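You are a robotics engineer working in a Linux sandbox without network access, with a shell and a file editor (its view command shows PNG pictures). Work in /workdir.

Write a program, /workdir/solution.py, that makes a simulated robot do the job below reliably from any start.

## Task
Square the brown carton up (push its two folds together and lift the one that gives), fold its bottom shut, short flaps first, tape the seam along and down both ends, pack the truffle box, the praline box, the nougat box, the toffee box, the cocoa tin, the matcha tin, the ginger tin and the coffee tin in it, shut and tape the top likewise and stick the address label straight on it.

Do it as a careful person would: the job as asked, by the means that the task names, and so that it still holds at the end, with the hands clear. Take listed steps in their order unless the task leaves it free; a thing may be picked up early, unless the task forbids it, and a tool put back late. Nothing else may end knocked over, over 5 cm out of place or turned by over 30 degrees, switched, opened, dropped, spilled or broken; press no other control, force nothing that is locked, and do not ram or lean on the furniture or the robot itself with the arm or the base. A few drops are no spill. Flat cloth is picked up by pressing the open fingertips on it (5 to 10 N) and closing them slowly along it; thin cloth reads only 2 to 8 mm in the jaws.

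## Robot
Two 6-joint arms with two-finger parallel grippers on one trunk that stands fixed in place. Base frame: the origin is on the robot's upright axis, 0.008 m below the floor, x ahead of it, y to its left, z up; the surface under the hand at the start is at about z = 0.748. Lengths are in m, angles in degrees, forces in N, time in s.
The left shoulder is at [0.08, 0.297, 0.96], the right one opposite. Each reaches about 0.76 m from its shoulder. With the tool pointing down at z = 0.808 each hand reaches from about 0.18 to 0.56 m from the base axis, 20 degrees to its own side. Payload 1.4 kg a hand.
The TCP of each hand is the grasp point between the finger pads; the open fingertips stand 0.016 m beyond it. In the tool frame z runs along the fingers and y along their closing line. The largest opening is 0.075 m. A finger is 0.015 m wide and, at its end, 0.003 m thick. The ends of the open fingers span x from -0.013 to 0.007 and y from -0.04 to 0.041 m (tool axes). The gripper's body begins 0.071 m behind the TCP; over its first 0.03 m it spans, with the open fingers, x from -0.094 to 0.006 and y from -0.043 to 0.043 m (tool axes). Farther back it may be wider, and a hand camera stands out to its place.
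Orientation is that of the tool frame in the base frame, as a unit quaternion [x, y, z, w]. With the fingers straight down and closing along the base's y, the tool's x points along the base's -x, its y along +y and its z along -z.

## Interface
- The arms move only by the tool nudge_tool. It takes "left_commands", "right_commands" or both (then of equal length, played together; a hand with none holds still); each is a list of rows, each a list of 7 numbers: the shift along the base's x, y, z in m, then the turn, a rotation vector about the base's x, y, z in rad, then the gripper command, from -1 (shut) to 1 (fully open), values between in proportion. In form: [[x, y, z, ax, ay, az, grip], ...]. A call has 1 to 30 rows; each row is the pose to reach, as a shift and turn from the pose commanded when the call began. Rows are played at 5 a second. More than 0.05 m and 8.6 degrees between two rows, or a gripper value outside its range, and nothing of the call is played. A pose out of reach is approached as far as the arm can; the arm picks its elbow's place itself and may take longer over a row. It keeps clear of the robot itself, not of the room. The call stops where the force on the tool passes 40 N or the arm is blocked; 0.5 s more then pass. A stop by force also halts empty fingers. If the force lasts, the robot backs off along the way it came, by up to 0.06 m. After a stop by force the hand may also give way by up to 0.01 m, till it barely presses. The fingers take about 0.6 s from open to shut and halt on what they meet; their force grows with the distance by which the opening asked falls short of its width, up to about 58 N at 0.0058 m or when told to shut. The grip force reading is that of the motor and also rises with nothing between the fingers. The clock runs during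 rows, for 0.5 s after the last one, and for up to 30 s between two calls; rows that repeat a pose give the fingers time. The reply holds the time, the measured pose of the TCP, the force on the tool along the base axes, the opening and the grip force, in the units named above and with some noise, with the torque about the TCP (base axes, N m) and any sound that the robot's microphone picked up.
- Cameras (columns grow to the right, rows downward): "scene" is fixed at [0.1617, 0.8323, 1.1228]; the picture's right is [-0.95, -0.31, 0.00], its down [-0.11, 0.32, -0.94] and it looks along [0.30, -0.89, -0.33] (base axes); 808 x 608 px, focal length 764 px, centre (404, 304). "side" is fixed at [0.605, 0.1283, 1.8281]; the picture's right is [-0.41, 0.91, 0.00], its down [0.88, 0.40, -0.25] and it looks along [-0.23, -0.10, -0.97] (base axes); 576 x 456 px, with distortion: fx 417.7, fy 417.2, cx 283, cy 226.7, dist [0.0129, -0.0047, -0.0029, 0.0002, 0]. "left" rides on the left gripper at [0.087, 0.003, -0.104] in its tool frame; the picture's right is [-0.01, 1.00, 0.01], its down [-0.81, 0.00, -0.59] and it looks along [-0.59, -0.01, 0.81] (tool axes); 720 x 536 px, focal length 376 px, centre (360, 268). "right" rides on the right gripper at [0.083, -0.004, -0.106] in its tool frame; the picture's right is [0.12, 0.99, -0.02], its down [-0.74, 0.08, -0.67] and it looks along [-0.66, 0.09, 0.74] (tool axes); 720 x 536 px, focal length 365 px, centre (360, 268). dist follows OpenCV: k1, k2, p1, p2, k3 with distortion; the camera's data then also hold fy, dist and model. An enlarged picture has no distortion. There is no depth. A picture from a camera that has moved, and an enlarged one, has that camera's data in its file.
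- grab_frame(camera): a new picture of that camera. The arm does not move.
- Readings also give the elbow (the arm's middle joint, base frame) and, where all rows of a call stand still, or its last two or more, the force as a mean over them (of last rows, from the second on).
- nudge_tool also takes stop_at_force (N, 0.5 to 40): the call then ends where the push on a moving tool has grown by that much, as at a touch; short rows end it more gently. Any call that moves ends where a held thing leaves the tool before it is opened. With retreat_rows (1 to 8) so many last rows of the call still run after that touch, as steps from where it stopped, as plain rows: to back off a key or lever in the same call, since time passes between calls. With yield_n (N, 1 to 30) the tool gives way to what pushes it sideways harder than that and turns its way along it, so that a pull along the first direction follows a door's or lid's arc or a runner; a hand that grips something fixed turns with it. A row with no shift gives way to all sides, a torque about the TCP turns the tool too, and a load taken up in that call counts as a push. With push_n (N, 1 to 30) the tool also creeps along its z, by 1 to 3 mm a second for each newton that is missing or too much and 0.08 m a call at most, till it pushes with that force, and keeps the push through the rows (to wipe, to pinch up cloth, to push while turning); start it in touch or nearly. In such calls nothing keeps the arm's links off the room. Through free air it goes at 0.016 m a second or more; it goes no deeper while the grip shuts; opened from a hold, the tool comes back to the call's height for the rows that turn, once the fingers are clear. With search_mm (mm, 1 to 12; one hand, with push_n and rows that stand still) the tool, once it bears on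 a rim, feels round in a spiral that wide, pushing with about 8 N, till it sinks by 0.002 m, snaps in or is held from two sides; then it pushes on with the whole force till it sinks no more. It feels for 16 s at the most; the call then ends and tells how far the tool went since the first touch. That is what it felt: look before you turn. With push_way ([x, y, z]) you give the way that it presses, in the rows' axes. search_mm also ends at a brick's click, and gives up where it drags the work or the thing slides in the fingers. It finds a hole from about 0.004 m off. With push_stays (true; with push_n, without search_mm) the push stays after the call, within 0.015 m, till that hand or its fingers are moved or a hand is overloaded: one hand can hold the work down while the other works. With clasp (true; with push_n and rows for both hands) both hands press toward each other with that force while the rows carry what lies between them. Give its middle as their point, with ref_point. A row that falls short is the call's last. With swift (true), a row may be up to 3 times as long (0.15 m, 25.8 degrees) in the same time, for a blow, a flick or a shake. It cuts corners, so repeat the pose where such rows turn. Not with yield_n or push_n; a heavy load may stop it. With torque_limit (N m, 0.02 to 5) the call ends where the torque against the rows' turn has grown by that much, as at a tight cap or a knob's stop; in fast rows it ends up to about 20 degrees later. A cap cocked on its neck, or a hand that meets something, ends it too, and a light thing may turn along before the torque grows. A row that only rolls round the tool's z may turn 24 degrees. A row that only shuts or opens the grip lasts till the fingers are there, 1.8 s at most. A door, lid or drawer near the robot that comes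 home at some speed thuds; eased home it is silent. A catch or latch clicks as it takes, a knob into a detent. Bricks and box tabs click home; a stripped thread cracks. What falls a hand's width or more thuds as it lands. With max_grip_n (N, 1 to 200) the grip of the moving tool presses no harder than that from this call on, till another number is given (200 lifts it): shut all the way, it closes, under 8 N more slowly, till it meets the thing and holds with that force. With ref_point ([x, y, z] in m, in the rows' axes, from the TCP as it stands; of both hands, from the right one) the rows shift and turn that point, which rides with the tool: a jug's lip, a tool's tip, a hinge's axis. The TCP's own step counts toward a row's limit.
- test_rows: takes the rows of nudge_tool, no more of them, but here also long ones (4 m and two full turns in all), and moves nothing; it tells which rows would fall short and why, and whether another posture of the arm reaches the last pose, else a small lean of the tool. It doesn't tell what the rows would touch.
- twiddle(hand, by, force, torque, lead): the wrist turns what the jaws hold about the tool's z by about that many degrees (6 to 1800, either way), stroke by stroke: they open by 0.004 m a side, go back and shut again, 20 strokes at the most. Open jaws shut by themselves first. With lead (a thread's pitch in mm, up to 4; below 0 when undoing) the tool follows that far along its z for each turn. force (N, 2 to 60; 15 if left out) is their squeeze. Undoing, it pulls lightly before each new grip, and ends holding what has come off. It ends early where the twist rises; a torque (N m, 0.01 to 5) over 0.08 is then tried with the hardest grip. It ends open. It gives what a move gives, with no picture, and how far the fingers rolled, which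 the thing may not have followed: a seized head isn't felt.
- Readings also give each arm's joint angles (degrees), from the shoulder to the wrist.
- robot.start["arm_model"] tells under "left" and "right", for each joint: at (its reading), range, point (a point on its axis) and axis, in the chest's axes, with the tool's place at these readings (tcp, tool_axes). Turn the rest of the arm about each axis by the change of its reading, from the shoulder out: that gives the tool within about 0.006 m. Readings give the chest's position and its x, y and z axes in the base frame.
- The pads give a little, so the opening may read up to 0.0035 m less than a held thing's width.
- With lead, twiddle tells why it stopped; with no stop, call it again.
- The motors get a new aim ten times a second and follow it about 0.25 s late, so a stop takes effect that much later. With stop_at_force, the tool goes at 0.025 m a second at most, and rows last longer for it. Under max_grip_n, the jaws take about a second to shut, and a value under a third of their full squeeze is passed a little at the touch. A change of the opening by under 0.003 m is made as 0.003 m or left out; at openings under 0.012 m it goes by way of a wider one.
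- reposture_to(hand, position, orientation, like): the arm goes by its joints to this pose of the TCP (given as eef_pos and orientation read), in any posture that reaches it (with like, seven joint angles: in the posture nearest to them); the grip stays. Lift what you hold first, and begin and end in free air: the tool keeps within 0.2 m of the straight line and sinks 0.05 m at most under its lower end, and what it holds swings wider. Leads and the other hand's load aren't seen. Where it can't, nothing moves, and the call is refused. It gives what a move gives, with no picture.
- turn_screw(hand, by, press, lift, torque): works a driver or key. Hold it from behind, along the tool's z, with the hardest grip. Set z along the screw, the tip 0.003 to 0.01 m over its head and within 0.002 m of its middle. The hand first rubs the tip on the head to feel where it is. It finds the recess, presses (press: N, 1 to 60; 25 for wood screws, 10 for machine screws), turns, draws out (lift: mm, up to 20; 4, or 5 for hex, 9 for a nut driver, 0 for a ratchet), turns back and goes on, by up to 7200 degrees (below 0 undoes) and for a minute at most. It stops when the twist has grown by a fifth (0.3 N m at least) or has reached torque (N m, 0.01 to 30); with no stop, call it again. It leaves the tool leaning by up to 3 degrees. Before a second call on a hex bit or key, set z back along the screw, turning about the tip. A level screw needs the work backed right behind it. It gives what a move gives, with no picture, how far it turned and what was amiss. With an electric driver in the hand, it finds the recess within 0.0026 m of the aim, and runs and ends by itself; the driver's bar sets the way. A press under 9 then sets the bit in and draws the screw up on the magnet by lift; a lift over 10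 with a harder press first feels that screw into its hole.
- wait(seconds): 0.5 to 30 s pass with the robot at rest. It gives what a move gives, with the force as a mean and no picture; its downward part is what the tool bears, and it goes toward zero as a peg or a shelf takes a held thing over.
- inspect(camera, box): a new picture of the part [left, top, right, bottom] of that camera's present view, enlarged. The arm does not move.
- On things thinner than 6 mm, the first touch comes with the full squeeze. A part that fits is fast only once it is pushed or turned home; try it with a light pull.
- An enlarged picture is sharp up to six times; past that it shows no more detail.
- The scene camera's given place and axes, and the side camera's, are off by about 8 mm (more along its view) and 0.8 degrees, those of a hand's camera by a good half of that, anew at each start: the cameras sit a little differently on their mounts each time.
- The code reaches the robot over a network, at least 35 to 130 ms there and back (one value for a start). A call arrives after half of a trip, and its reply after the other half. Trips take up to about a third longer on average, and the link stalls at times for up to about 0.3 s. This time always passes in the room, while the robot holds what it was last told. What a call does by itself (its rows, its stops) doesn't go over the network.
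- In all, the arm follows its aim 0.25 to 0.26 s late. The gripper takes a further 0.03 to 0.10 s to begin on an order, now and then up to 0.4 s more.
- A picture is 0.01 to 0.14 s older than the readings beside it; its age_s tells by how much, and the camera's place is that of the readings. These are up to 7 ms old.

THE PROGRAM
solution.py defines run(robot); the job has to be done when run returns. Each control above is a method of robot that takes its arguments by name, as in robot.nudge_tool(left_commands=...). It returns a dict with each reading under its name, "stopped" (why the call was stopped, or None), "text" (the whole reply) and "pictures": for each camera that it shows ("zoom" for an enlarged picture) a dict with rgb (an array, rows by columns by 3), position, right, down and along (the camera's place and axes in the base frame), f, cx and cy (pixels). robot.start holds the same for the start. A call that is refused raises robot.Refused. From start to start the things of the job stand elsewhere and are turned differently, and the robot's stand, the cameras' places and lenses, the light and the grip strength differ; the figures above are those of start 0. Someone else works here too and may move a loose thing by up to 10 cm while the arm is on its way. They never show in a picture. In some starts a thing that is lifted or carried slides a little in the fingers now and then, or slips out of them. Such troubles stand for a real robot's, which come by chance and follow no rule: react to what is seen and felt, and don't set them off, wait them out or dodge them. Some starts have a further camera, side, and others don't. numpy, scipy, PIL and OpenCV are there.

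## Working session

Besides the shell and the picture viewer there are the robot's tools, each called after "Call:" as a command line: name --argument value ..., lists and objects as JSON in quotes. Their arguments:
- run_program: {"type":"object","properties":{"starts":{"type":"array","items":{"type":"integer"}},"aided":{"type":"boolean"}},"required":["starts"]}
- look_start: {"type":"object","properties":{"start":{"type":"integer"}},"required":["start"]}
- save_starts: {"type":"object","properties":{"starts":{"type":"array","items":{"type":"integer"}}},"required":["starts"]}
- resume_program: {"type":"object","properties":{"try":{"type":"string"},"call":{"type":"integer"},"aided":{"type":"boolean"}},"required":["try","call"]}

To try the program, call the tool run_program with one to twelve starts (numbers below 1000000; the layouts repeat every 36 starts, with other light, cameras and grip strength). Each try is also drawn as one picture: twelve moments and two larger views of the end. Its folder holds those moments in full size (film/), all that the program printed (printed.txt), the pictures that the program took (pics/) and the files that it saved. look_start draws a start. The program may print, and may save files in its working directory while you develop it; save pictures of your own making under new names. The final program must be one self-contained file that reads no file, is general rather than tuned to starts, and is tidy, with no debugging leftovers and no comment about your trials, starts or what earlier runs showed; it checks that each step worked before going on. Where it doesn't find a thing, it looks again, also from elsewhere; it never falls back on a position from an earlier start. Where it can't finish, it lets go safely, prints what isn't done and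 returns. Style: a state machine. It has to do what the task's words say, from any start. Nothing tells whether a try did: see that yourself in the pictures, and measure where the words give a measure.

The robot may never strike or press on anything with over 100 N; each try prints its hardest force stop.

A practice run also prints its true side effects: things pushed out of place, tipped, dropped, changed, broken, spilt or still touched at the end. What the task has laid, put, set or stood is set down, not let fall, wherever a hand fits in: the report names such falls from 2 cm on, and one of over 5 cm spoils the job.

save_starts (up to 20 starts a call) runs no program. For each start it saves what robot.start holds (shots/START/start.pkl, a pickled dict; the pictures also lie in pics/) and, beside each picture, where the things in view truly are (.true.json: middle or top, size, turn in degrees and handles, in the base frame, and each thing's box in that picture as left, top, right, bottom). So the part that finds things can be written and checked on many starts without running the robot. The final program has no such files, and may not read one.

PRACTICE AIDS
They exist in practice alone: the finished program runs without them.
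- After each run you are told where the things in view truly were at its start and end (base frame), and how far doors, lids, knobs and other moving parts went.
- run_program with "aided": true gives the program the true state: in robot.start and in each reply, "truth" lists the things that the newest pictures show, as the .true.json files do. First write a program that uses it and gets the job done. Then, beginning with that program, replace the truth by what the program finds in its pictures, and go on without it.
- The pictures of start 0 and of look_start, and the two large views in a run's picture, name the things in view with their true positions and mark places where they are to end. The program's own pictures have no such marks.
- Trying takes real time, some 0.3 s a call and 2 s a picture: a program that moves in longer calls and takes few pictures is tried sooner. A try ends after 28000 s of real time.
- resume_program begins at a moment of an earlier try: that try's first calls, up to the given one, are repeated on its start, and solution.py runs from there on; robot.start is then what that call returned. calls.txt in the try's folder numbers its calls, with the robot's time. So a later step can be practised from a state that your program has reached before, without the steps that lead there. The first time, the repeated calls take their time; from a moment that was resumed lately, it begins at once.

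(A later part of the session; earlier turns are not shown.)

```bash
cd /workdir; cat src/7_cell.py
```

```text
# ---------------------------------------------------------------- knowing where things are

TABLE_ABOUT = .745


def check(condition, trouble):
    if not condition:
        raise Trouble(trouble)


def spread(Q, first, count):
    """So many postures that differ most from each other, in a short order."""
    chosen = [first]
    for _ in range(count):
        chosen.append(Q[np.min([np.linalg.norm((Q - q) * (1, 1, 1, 1, 1.3, .6), axis=1) for q in chosen], 0).argmax()])
    order = [chosen.pop(0)]
    while chosen:
        order.append(chosen.pop(int(np.argmin([np.abs(q - order[-1]).max() for q in chosen]))))
    return order[1:]


def raised(arm, yaw, lean=0, out=.27, z=1.):
    """A pose well above the table, at a bearing from the arm's base."""
    return Pose(vec(*arm.chain.base[:2], z) + heading(yaw) * out, rot(Z, yaw) @ rot(Y, -lean) @ DOWN)


class Cell(Rig):
    """The robot, with what it has seen of the things around it."""

    def __init__(self, robot):
        super().__init__(robot, robot.start['arm_model'])
        self.goods, self.gun, self.feeder, self.card = all_goods(), Gun('tape gun'), Feeder('label feeder'), Card('card')
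        self.table, self.carton, self.likely, self.views, self.scene_error, self.doubts = None, None, [], [], Pose(), 0
        self.mounts = {arm: View(robot.start['pictures'][arm.name], [], arm).mount for arm in self.arms}

    def loose(self):
        """The things that stand on the table and may be put elsewhere."""
        things = [good for good in self.goods if not good.packed] + [self.gun]
        return [thing for thing in things if thing.pose and thing not in (self.left.held, self.right.held)]

    def fixed(self):
        return [block for thing in (self.table, self.feeder, self.card) if thing.pose for block in thing.blocks()]

    def blocks(self, *without):
        return self.fixed() + [block for thing in self.loose() + [self.carton] if thing not in without for block in thing.blocks()]

    def look(self, arm=None):
        """A new picture from a hand's camera, or from the scene camera."""
        camera = arm.name if arm else 'scene'
        view = View(self.call('grab_frame', camera=camera)['pictures'][camera], self.arms, arm)
        if not arm:
            view.pose = view.given @ self.scene_error
        return view

    def viewpoints(self, arm, target, distances, blocks, steep=.5):
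        """Postures in which the hand's camera sees a point over its fingers."""
        mount = self.mounts[arm]
        sight = mount.R @ unit(vec(0, -.25, 1))
        R = ATTITUDES[(ATTITUDES @ sight)[:, 2] < -steep]
        P = np.vstack([target - R @ (mount.p + sight * distance) for distance in distances])
        Q, margin = arm.chain.solve_all(P, np.tile(R, (len(distances), 1, 1)))
        Q = Q[margin > 10]
        Q = Q[self.space(arm, blocks, Arm.FULL, bool(self.other(arm).held)).gaps(Q) > .018] if len(Q) else Q
        check(len(Q), f'the {arm.name} hand finds no place to look from')
        return Q

    def aim_camera(self, arm, target, cost):
        """Bring a hand to the posture of least cost from which it sees a point."""
        self.move(arm, arm.chain.pose(min(self.viewpoints(arm, target, (.22, .3), self.blocks()), key=cost)), Arm.FULL)

    def overview(self):
        """Pictures of the whole table."""
        views, low = [], [Block(Pose((.6, 0, TABLE_ABOUT)), (.45, .9, .11))]
        for how in [(yaw, 0, .3, 1.) for yaw in (35, 0, -35)] + [(yaw, 15, .32, 1.08) for yaw in (-30, -5, 25)]:
            self.travel({arm: raised(arm, *how) for arm in self.arms}, low, Arm.FULL)
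            views += [self.look(arm) for arm in self.arms]
        return views + [self.look()], low

    def calibrate(self):
        """Find the flat carton, look at it from many postures and work out the errors of arms and cameras from that."""
        views, low = self.overview()
        brown, sheet = votes(views, BROWN, TABLE_ABOUT), oblong(-1, 1, -1, 1) * (LONG + SHORT, WALL + 2 * FLAP) / 2
        place, yaw, score = seek([(brown, filled(sheet * .95), 1), (brown, border(sheet * 1.12), -.5)], range(-150, -29, 3))
        check(score > .5, 'the flat carton is not in sight')
        low += [Block(Pose((place[0] + .37, 0, .9)), (.2, .6, .17)), Block(Pose((.5, place[1] * .7, 1)), (.5, .015, .5))]
        tours = [spread(self.viewpoints(arm, place + vec(0, arm.side * .06, TABLE_ABOUT), (.26, .31, .36), low, .55), arm.q, 8)
                 for arm in self.arms]
        for postures in zip(*tours):
            self.travel({arm: arm.chain.pose(q) for arm, q in zip(self.arms, postures)}, low[:2])
            views += [self.look(arm) for arm in self.arms]

        def cameras(x):
            errors = dict(zip(self.arms, x[4:34].reshape(2, -1)))
            return [v.arm.camera(v.read_q, v.mount, errors[v.arm]) if v.arm else v.given @ twist(x[34:]) for v in views]

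        flat_carton, doubt = Carton(corner=2), np.r_[np.radians([1, .7, .7, 2, 2, 3]), np.repeat([.007, .004, .007], 3)]
        fit = Fit(lambda x: flat_carton.placed(x[:3], x[3], True).solids(), np.r_[place[:2], TABLE_ABOUT, yaw, np.zeros(36)],
                  np.r_[.03, .03, .015, 5, doubt, doubt, .006, .006, [.012] * 4], views, (45, 30, 18, 10, 6, 4, 3), 16, cameras)
        check(fit.share > .5, 'the pictures of the flat carton do not agree')
        for arm, errors in zip(self.arms, fit.x[4:34].reshape(2, -1)):
            arm.calibrate(errors)
        for view, pose in zip(views, cameras(fit.x)):
            view.pose = pose
        self.scene_error, self.carton = twist(fit.x[34:]), flat_carton.placed(fit.x[:3], fit.x[3], True)
        self.table = Table(views, fit.x[2])
        return views

    def in_sight(self, views, height):
        """The cells of the table over which two pictures show this height."""
        points = CELLS + Z * (self.table.z + height)
        return (self.table.inside(CELLS) > -.03) & (sum(view.shows(points, view.project(points)) for view in views) > min(len(views) - 1, 1))

    def find(self, thing, views):
        """Seek a thing on the table. A good is sought where nothing else stands."""
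        allowed = self.table.inside(CELLS) > -.03
        if isinstance(thing, Good):
            allowed = self.in_sight(views, .02)
            for block in [block for other in self.loose() if other is not thing for block in other.blocks()]:
                allowed &= block.distance(CELLS + Z * (self.table.z + .02)) > .012
        return thing.find(views, self.table.z, allowed)

    def search(self, thing, arm, around):
        """Look for a thing from several sides."""
        views = []
        for q in spread(self.viewpoints(arm, around, (.32, .4), self.blocks()), arm.q, 4):
            self.move(arm, arm.chain.pose(q), Arm.FULL)
            views += [self.look(arm)] + [self.look()] * (not views)
            if len(views) > 2 and self.find(thing, views):
                return
        raise Trouble(f'the {thing.name} is not to be found')

    def relocate(self, thing, arm, guess):
        """Measure a thing from a hand, and search for it if it is not near a guess. Tells whether it was."""
        thing.pose = guess
        there = thing.refine([self.look(arm)], guess)
        if not there:
            self.search(thing, arm, guess.p)
        return there

    def confirm(self, thing, arm):
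        """Measure a thing from the hand that is about to take it. Returns how it lies against where it was thought to."""
        thought = thing.pose
        check(self.relocate(thing, arm, thought), f'the {thing.name} was not where it had been')
        check(norm(thing.pose.p - thought.p) < .015 and angle(thing.pose.R, thought.R) < 12, f'the {thing.name} has shifted')
        return thing.pose @ thought.inv()

    def fit_carton(self, views, guess):
        """How well the pictures bear out a carton near a guess (over 1 where they do), that carton and the cameras' places."""
        def carton(x):
            return guess.changed(None, x[4], **dict(zip(guess.folds, x[5:]))).placed(x[:3], x[3], guess.lying)

        fit = Fit(lambda x: carton(x).solids(), [*guess.middle[:2], self.table.z, guess.pose.yaw, guess.corner, *guess.folds.values()],
                  [.02, .02, .002, 8, .01 if guess.closed else 12, 6, 6, 6, 6], views, (36, 24, 16, 10, 6, 4, 3))
        return fit.overlap(BROWN) + .4 * fit.share, carton(fit.x), fit.cameras

    def seek_carton(self, views):
        """Guesses of the carton anywhere on the table, standing or lying."""
        carton, guesses = self.carton, []
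        for lying, corner in ((False, 90), (True, 90)) if carton.closed else ((False, 80), (True, 75), (True, 35), (True, 3)):
            model = carton.changed(None, corner).placed(vec(0, 0, 0), 0, lying)
            high = model.points().max(0)
            brown, outline = votes(views, BROWN, self.table.z + high[2] * .6), oblong(-1, 1, -1, 1) * high[:2]
            probes, allowed = [(brown, filled(outline * .85), 1), (brown, border(outline * 1.2), -.5)], self.in_sight(views, high[2] * .6)
            for yaws in np.arange(-180, 0, 6).reshape(5 if corner > 45 else 3, -1):
                place, yaw, _ = seek(probes, yaws, allowed)
                guesses.append(model.placed(place + Z * self.table.z, carton.pose.yaw + wrap(yaw - carton.pose.yaw, 180), lying))
        return guesses

    def see_carton(self, *others):
        """Look at the carton from both sides and measure it, beginning at the thought state and at other likely ones."""
        carton, arms = self.carton, [arm for arm in self.arms if not arm.held]
        for outward, enough in ((-5, 1.04), (20, 1), (5, .97)):
            target, halos, goals = carton.points().mean(0), [guess.halo() for guess in (carton, *others)], {}
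            blocks = self.blocks() + halos[:1] + [Block(Pose((.5, np.clip(target[1], -.08, .08), 1)), (.5, .03, .5))]
            for arm in arms:
                Q, usual = self.viewpoints(arm, target, (.36, .42), blocks), arm.solve(raised(arm, arm.side * outward, 20, .3, 1.1))[0]
                goals[arm] = arm.chain.pose(Q[np.linalg.norm((Q - usual) * (2, 1, 1, 1, 1, .5), axis=1).argmin()])
            self.travel(goals, self.blocks(), Arm.FULL, shunned=halos)
            *_, scene = views = [self.look(arm) for arm in arms] + [self.look()]
            scene.doubt = scene.doubt * (1 + len(arms))
            fits = [self.fit_carton(views, guess) for guess in dict.fromkeys((self.carton, carton, *others))]
            if max(fit[0] for fit in fits) < 1.13:
                fits += [self.fit_carton(views, guess) for guess in self.seek_carton(views)]
                fits.append(self.fit_carton(views, max(fits, key=lambda fit: fit[0])[1]))
            quality, carton, cameras = max(fits, key=lambda fit: fit[0])
            if quality > enough:
                self.carton, self.views, self.scene_error = carton, views, scene.given.inv() @ cameras[scene]
                scene.pose = cameras[scene]
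                return carton
        raise Trouble('the carton is not to be made out')

    def confirm_carton(self, within=.016):
        """With the hands where they are, make sure that the carton has stayed in its place. Returns it as it is seen.

        A difference that comes again after a new measurement lies with the cameras, so more is allowed then.
        """
        quality, carton, _ = self.fit_carton([self.look(arm) for arm in self.arms if arm.held is not self.gun] + [self.look()], self.carton)
        if quality < .95 - .07 * self.doubts or np.abs(carton.points() - self.carton.points())[:, :2].max() > within + .006 * self.doubts:
            self.doubts += 1
            raise Trouble('the carton has shifted')
        self.doubts = 0
        return carton.placed(vec(*carton.foot[:2], self.table.z), carton.pose.yaw, carton.lying)

    def move(self, arm, pose, opening=None, swept=None):
        """Bring one hand to a pose. The other one makes way if it is idle."""
        other, goals = self.other(arm), {arm: pose}
        swept = swept or arm.balls(arm.solve(pose)[0], arm.hand(opening))
        if not other.busy and gap_between(swept, other.balls())[0] < .02:
            goals[other] = raised(other, other.side * 35)
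        self.travel(goals, self.blocks(), {arm: opening})

    def approach(self, *steps, opening=None):
        """Bring hands to where their steps begin."""
        if len(steps) == 1:
            self.move(steps[0].arm, steps[0].aims[0].pose, opening, steps[0].swept)
        else:
            self.travel({step.arm: step.aims[0].pose for step in steps}, self.blocks(), opening)
        self.settle(*(step.arm for step in steps))
```

```bash
cd /workdir; cat src/8_moving.py
```

```text
# ---------------------------------------------------------------- moving things about

def gap_to(points, radii, blocks):
    return min((block.distance(points) - radii).min() for block in blocks)


def zone_of(*parts, wider=0.):
    """Balls (x, y, z, radius) for the room that cartons and steps take."""
    return np.vstack([np.column_stack([part.swept[0][0], part.swept[1] - .02]) if isinstance(part, Step)
                      else np.pad(part.points(), ((0, 0), (0, 1)), constant_values=.008 + wider) for part in parts])


def between(a, b, share, lift=0.):
    """The carton part of the way from one rest to another, with its lowest edge so high over the table."""
    yaw, roll = a.pose.yaw + wrap(b.pose.yaw - a.pose.yaw) * share, 90 * (a.lying + (int(b.lying) - a.lying) * share)
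    carton = a.changed(tip_at(a.middle + (b.middle - a.middle) * share, rot(Z, yaw) @ rot(X, roll), vec(0, 0, -WALL / 2)))
    return a.changed(carton.pose + Z * (a.foot[2] + lift - carton.foot[2]))


class Mover(Cell):
    """Takes, carries and puts down the goods, the gun and the carton."""

    def __init__(self, robot):
        super().__init__(robot)
        self.gun_home, self.gun_turned, self.places, self.reserved, self.blocked = None, False, [], NOWHERE, Counter()

    def grid(self, xs, ys, step=.02):
        points = np.array([(x, y, self.table.z) for x in np.arange(*xs, step) for y in np.arange(*ys, step)])
        return points[self.table.inside(points) > 0]

    def surroundings(self):
        """What the carton and the hands have to keep clear of; the goods can be put aside."""
        return self.fixed() + (self.gun.blocks() if self.gun_turned and not self.right.held else [])

    def room_for(self, carton):
        points = carton.points()
        return min((self.table.inside(points).min() + .035) / .04, gap_to(points, 0, self.surroundings()[1:] + ROBOT) / .025, 1)

    def in_the_way(self, zone):
        return [thing for thing in self.loose() if gap_to(zone[:, :3], zone[:, 3], thing.blocks()) < .008]

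    def by_distance(self, things):
        return sorted(things, key=lambda thing: norm(thing.pose.p - self.left.chain.base))

    def make_room(self, zone):
        """Put aside whatever stands in a zone. Tells whether there was any."""
        things = self.in_the_way(zone)
        for thing in self.by_distance(things):
            if thing is self.gun:
                self.turn_gun(zone)
            else:
                self.shift_good(thing, zone)
        return bool(things)

    def grasp(self, thing, step, opening, force):
        arm = step.arm
        self.approach(step, opening=opening)
        slip = self.confirm(thing, arm)
        above, there = (aim.within(slip) for aim in step.aims)
        self.go({arm: [above, there]}, speed=.07, hold=1)
        self.settle(arm, tolerance=.002, tries=3)
        check(norm(arm.lag()) < .007, f'the hand does not get down to the {thing.name}')
        self.jaws(arm, 0, hold=5, max_grip_n=force)
        check(thing.WIDTHS[0] < arm.width < thing.WIDTHS[1], f'the {thing.name} is not in the jaws')
        arm.held, arm.grip = thing, thing.pose.inv() @ there.pose

    def lift(self, arm):
        self.back_off({arm: Z * .04 - arm.aim.pose.R[:, 2] * .015}, .06)
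        check(arm.width > arm.held.WIDTHS[0], f'the {arm.held.name} slipped from the jaws')

    def lower(self, step):
        """Bring what a hand holds down along a step, until it rests."""
        arm = step.arm
        self.go({arm: [*step.aims[1:-1], step.aims[-1] + Z * .007]}, speed=.08, hold=1)
        if arm.lag()[2] < -.011:
            self.go({arm: step.aims[-2::-1]})
            raise Trouble(f'something lies where the {arm.held.name} is to go')
        self.settle(arm, tries=2)
        self.go({arm: step.aims[-1].exerting(-Z * (arm.held.WEIGHT + .8))}, speed=.03, hold=1)

    def release(self, arm, opening):
        thing, pose = arm.held, arm.pose @ arm.grip.inv()
        thing.pose, arm.held = flat((*pose.p[:2], self.table.z), pose.yaw), None
        self.go({arm: arm.aim.exerting(opening=opening)}, hold=3)

    def put_down(self, step, opening):
        self.approach(step)
        self.lower(step)
        self.release(step.arm, opening)
        self.back_off({step.arm: Z * .07})

    # the goods

    def picking(self, good, tilt, short=0., askew=False, least=0.):
        return picking_plan(good.square, tilt, short, askew).best(self.left, good.pose, self.blocks(good), None, least)

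    def take_good(self, good, step):
        askew = good.square and abs(wrap(bearing(step.aims[1].pose.R[:, 1]) - good.pose.yaw, 90)) > 5
        self.grasp(good, step, Arm.FULL if askew else .064, 10)

    def drag_good(self, good):
        arm, top = self.left, good.pose.p + Z * (2 * Good.ON_SIDE.p[2] if good.lying else Good.HEIGHT)
        step = dragging_plan().best(arm, flat(top, bearing(top - arm.chain.base)), self.blocks(good))
        check(step.merit > 0, f'the hand cannot get at the {good.name}')
        self.approach(step, opening=0)
        slip = self.confirm(good, arm) @ top - top
        above, on, near = (aim + slip for aim in step.aims)
        self.go({arm: [above, on]}, speed=.04, hold=2)
        self.go({arm: [near, near.exerting() + Z * .03]}, speed=.03, hold=1)
        self.relocate(good, arm, good.pose + (near.pose.p - on.pose.p) * .9)

    def shift_good(self, good, zone=NOWHERE):
        """Put a good where it is handy and out of the way, upright if that can be. One too far to grip is drawn nearer."""
        arm = self.left
        step = righting_plan().best(arm, good.pose, self.blocks(good), None, .2) if good.lying else Step()
        if step.merit > 0:
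            self.take_good(good, step)
            arm.grip, good.lying = Good.ON_SIDE.inv() @ arm.grip, False
        else:
            grip = pick_best([(1 - tilt / 100 - short * 15, (tilt, short, not good.lying)) for tilt in (0, 15, 30, 40, 47) for short in (0, .007)],
                             lambda grip, least: self.picking(good, *grip, max(least, .15)).merit)
            if not grip:
                return self.drag_good(good)
            self.take_good(good, self.picking(good, *grip))
        self.lift(arm)
        self.set_good_aside(zone)

    def set_good_aside(self, zone=NOWHERE):
        arm, blocks, spots = self.left, self.blocks(), self.grid((.2, .66), (-.1, .75), .015)
        off = np.abs(np.linalg.norm((spots - arm.chain.base)[:, :2], axis=1) - .35)
        free = np.min([block.distance(spots + Z * .02) for block in blocks[1:] + ROBOT], 0)
        worth = np.min([(free - .036) / .03, (self.table.inside(spots) - .035) / .02, (self.clearance(zone)(spots) - .044) / .02], 0)
        worth = np.clip(worth, 0, 1) * np.maximum(1 - (off / .14) ** 2, .25 - off)
        worth *= np.clip((self.clearance(self.reserved)(spots) - .03) / .025, .4, 1)
        plan = Plan([(arm.held.lying * abs(yaw - 180) / 30, [Aim(flat(Z * z, yaw) @ arm.grip) for z in (.05, 0)])
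                     for yaw in range(0, 360, 15)], .064)
        spot = pick_best([(w, flat(spot, bearing(spot - arm.chain.base))) for w, spot in zip(worth, spots) if w > 0],
                         lambda spot, least: plan.best(arm, spot, blocks, None, least).merit)
        check(spot, f'there is no room to put the {arm.held.name} aside')
        self.put_down(plan.best(arm, spot, blocks), min(arm.width + .018, Arm.FULL))

    def clearance(self, zone):
        """A function that tells how far points on the table are from the low part of a zone."""
        free, origin = np.ones(CELLS.shape[:2], np.uint8), CELLS[0, 0, :2]
        for x, y, _, radius in (zone[zone[:, 2] - zone[:, 3] < self.table.z + .08] - (*origin, 0, 0)) / CELL:
            cv2.circle(free, (round(y), round(x)), round(radius), 0, -1)
        far = cv2.distanceTransform(free, cv2.DIST_L2, 5) * CELL
        return lambda points: far[tuple(np.moveaxis(np.clip((points[..., :2] - origin) / CELL + .5, 0, vec(*far.shape) - 1).astype(int), -1, 0))]

    # the tape gun

    def gun_step(self, pose, reverse, cartons=()):
        return gun_plan(reverse).best(self.right, pose, self.blocks(self.gun) + [block for carton in cartons for block in carton.blocks()])

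    def take_gun(self, reverse):
        step = self.gun_step(self.gun.pose, reverse)
        check(step.merit > 0, 'the hand cannot get at the tape gun')
        self.grasp(self.gun, step, .045, 200)
        self.gun_home = self.gun_home or self.gun.pose
        self.lift(self.right)

    def nudge_gun(self):
        """Push the gun ahead until the hand has room at its handle."""
        arm, gun = self.right, self.gun
        far = next((far for far in (.02, .03, .04, .05, .06, .08) if self.gun_step(gun.pose @ Pose(X * (far - .008)), False).merit > .3), None)
        step = nudging_plan(far).best(arm, gun.pose, self.blocks(gun)) if far else Step()
        check(step.merit > 0, 'the hand cannot get at the tape gun')
        self.approach(step, opening=0)
        slip = self.confirm(gun, arm)
        self.gun_home = self.gun_home or gun.pose
        _, behind, ahead = (aim.within(slip) for aim in step.aims)
        self.go({arm: [behind, ahead.exerting(gun.pose.R[:, 0] * 2)]}, speed=.04, hold=1)
        self.settle(arm, tolerance=.004, tries=1)
        self.back_off({arm: Z * .06 - gun.pose.R[:, 0] * .02})
        self.relocate(gun, arm, gun.pose @ Pose(X * far))

    def gun_spot(self, zone, grips):
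        """A free place for the gun in which the hand reaches it with these grips."""
        blocks, gun, choices = self.blocks(self.gun)[1:] + ROBOT, self.gun, []
        handles, needed, wanted = self.grid((.16, .6), (-.8, .1), .015), self.clearance(zone), self.clearance(self.reserved)
        for yaw in range(-180, 180, 8):
            R = rot(Z, yaw)
            places = handles - R @ vec(-.03, 0, 0)
            reach = np.min([self.right.chain.solve_all(places + R @ grip.p + Z * z, np.tile(R @ grip.R, (len(places), 1, 1)))[1]
                            for grip in map(gun_grip, grips) for z in (0, .06)], 0)
            places, reach = places[reach > 4], reach[reach > 4]
            centres = places[:, None] + gun.BALLS[:, :3] @ R.T
            free = np.min([(block.distance(centres) - gun.BALLS[:, 3]).min(1) for block in blocks], 0)
            worth = np.min([np.minimum(reach / 16, 1), (free - .004) / .02, (self.table.inside(centres[:, :15]).min(1) - .01) / .03,
                            ((needed(centres) - gun.BALLS[:, 3]).min(1) - .012) / .025], 0)
            worth *= np.clip((wanted(centres) - gun.BALLS[:, 3]).min(1) / .025, .3, 1)
            worth *= 1 - np.linalg.norm(places - gun.pose.p, axis=1) * .4 - (places[:, 1] + .8) * .4
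            choices += [(w, Pose(place, R)) for w, place in zip(worth, places) if w > 0]
        return pick_best(choices, lambda pose, _: min(self.gun_step(pose, reverse, self.places).merit for reverse in grips))

    def turn_gun(self, zone=NOWHERE):
        """Lay the gun where it can be taken either way round, or at least out of the way."""
        turned = self.gun_spot(zone, (False, True))
        spot = turned or self.gun_spot(zone, (False,))
        check(spot, 'there is no room to lay the tape gun')
        ahead, reverse = (self.gun_step(self.gun.pose, reverse).merit > .1 for reverse in (False, True))
        reverse = bool(reverse and turned and not ahead)
        if not ahead and not reverse:
            self.nudge_gun()
        self.take_gun(reverse)
        self.lay_gun(spot)
        self.gun_turned = bool(turned)

    def home_for_gun(self, carton):
        """The gun's own place, or one close by that the hand has more room at, and its merit with the carton here."""
        blocks, column = self.fixed() + carton.blocks(), [Block(flat(carton.foot, carton.pose.yaw), (LONG / 2, SHORT / 2, 1))]

        def merit(pose, least=0.):
            balls = self.gun.balls(pose)
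            room = min(gap_to(balls[:, :3], balls[:, 3], column) / .04, gap_to(balls[:, :3], balls[:, 3], blocks[1:]) / .01)
            return min(room, gun_plan(False).best(self.right, pose, blocks, None, least).merit) if room > least else 0

        pose = pick_best([(1 - norm((x, y)) * 20 - abs(turn) / 50, self.gun_home @ flat((x, y, 0), turn)) for x, y, turn in product(
            (-.01, 0, .01, .02, .03), (-.01, 0, .01), (-16, -8, 0, 8, 16))], merit, .6)
        return pose, merit(pose) if pose else 0

    def lay_gun(self, pose):
        arm = self.right
        self.put_down(Step(1, arm, [Aim(pose @ arm.grip + Z * z) for z in (.045, 0)], arm.hand()), .045)

    # the carton

    def carrying(self, carton, goal, least=0.):
        """The best pinch of a flap by which the carton gets to a goal, and the carton on that way."""
        leads = (20, 20, 20, 20, 16, 10, 0) if carton.lying else (0,) * 5
        shares = np.linspace(0, 1, len(leads))
        stages = [between(carton, goal, share, .008 * carton.lying * (0 < share < 1)) for share in shares]
        blocks, frames = self.surroundings(), [stage.pose for stage in stages[:1] + stages]
        room = min(min(gap_to(stage.points(), 0, blocks[1:] + ROBOT) for stage in stages[1:]) / .015, 1)
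        if room <= least:
            return Step(), stages
        step = finest(pinch_plan(side, round(carton.corner), leads).best(arm, frames, blocks, None, least)
                      for arm in self.arms for side in (('back',) if carton.lying else SIDES + ENDS * carton.closed)
                      if abs(carton.folds[side]) < 25)
        step.merit = min(step.merit, room)
        return step, stages

    def goal_toward(self, carton, target):
        """Where to stand the carton next: at the target if one carry gets it there, else as near as can be."""
        choices = [(1 - abs(wrap(yaw - carton.pose.yaw)) / 900, (target.foot, yaw)) for yaw in (target.pose.yaw, target.pose.yaw + 180)]
        choices += [(.45 - norm(foot - target.foot) - abs(wrap(yaw - target.pose.yaw, 180)) / 500, (foot, yaw))
                    for foot in self.grid((.28, .58), (-.2, .2), .04) for yaw in carton.pose.yaw + np.arange(-60, 61, 20)]

        def merit(choice, least):
            goal = carton.placed(*choice)
            room = self.room_for(goal)
            return room if room <= least else min(room, self.carrying(carton, goal, least)[0].merit)

        choice = pick_best(choices, merit, .7)
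        return choice and carton.placed(*choice)

    def fit_for_standing(self, carton, target, least=0.):
        """How well a lying carton can be stood up, at best right at the target."""
        goals = ((1, target.foot, target.pose.yaw), (.7, carton.foot + carton.pose.R[:, 2] * .03, carton.pose.yaw))
        return max(worth * self.carrying(carton, carton.placed(foot, yaw), least)[0].merit for worth, foot, yaw in goals)

    def sliding(self, start, goal, least=0.):
        frames = [flat(carton.foot, carton.pose.yaw) for carton in (between(start, goal, share) for share in (0, 0, 0, 0, .25, .5, .75, 1))]
        blocks = self.table.blocks(.011) + self.surroundings()[1:]
        shape = round(start.corner), start.lying, start.closed, *(round(fold / 45) * 45 for fold in start.folds.values())
        return [sliding_plan(arm.side, *shape).best(arm, frames, blocks, None, least) for arm in self.arms]

    def sliding_goal(self, start, fitness, scope=1):
        """The nearest place that is fit, to which both hands can slide the carton."""
        def merit(choice, least):
            goal = start.placed(*choice, start.lying)
            value = self.room_for(goal)
            if value > least:
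                value = min(value, fitness(goal, least))
            return min(value, *(step.merit * 1.5 for step in self.sliding(start, goal, least / 1.5))) if value > least else value

        choice = pick_best([(1 - (norm(foot - start.foot) * 2 + abs(turn) / 150) / scope, (foot, start.pose.yaw + turn))
                            for foot in self.grid((.34, .56), (-.16, .2), .03 * scope) for turn in range(-30 * scope, 16, 15)], merit, .6)
        check(choice, 'there is no room to slide the carton to')
        return start.placed(*choice, start.lying)

    def next_rest(self, carton, target, care=1.):
        """Where the carton goes next on its way to a target, and the steps and stages of that move."""
        if carton.lying and self.fit_for_standing(carton, target) < .4 * care:
            goal = self.sliding_goal(carton, lambda goal, least: self.fit_for_standing(goal, target, least / .75) * .75)
            return goal, self.sliding(carton, goal), [between(carton, goal, share) for share in (.3, .6, 1)]
        goal = self.goal_toward(carton, target)
        check(goal, 'the hands cannot carry the carton from where it is')
        step, stages = self.carrying(carton, goal)
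        return goal, [step], stages[1:]

    def slide(self, goal):
        """Take the carton between both hands and slide it over the table."""
        steps = self.sliding(self.carton, goal)
        check(min(step.merit for step in steps) > 0, 'the hands cannot slide the carton')
        self.make_room(zone_of(*steps, goal, between(self.carton, goal, .5)))
        self.approach(*steps, opening=0)
        self.confirm_carton()
        self.carton, self.likely = goal, [self.carton]
        self.go({step.arm: step.aims[1:4] for step in steps}, speed=.04, hold=1)
        self.go({step.arm: step.aims[4:] for step in steps}, speed=.05, spin=15, hold=1)
        self.back_off({arm: -goal.pose.R[:, 0] * arm.side * .025 + Z * .01 for arm in self.arms})

    def pinch(self, *steps):
        self.approach(*steps, opening=.045)
        self.confirm_carton()
        self.go({step.arm: step.aims[1] for step in steps}, speed=.06, hold=1)
        self.settle(*(step.arm for step in steps), tolerance=.003)
        for step in steps:
            self.jaws(step.arm, 0, hold=4, max_grip_n=200)
            check(step.arm.width < .008, 'the flap is not in the jaws')

    def unpinch(self, *arms):
        self.go({arm: arm.aim.exerting(opening=.035) for arm in arms}, hold=3)
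        self.back_off({arm: Z * .03 - arm.aim.pose.R[:, 2] * .03 for arm in arms}, .06)

    def carry_toward(self, target, care):
        """Take the carton by a flap and stand it at the target, or else bring it nearer to that."""
        goal, steps, stages = self.next_rest(self.carton, target, care)
        if goal.lying:
            return self.slide(goal)
        step, = steps
        self.make_room(zone_of(step, *stages))
        self.pinch(step)
        self.carton, self.likely = goal.facing(target.pose.yaw), [self.carton]
        stopped = self.go({step.arm: step.aims[2:]}, speed=.07, spin=20, hold=2)
        self.settle(step.arm, tolerance=.004, tries=1)
        self.unpinch(step.arm)
        check(not stopped, f'the carton was not carried all the way: {stopped}')
```

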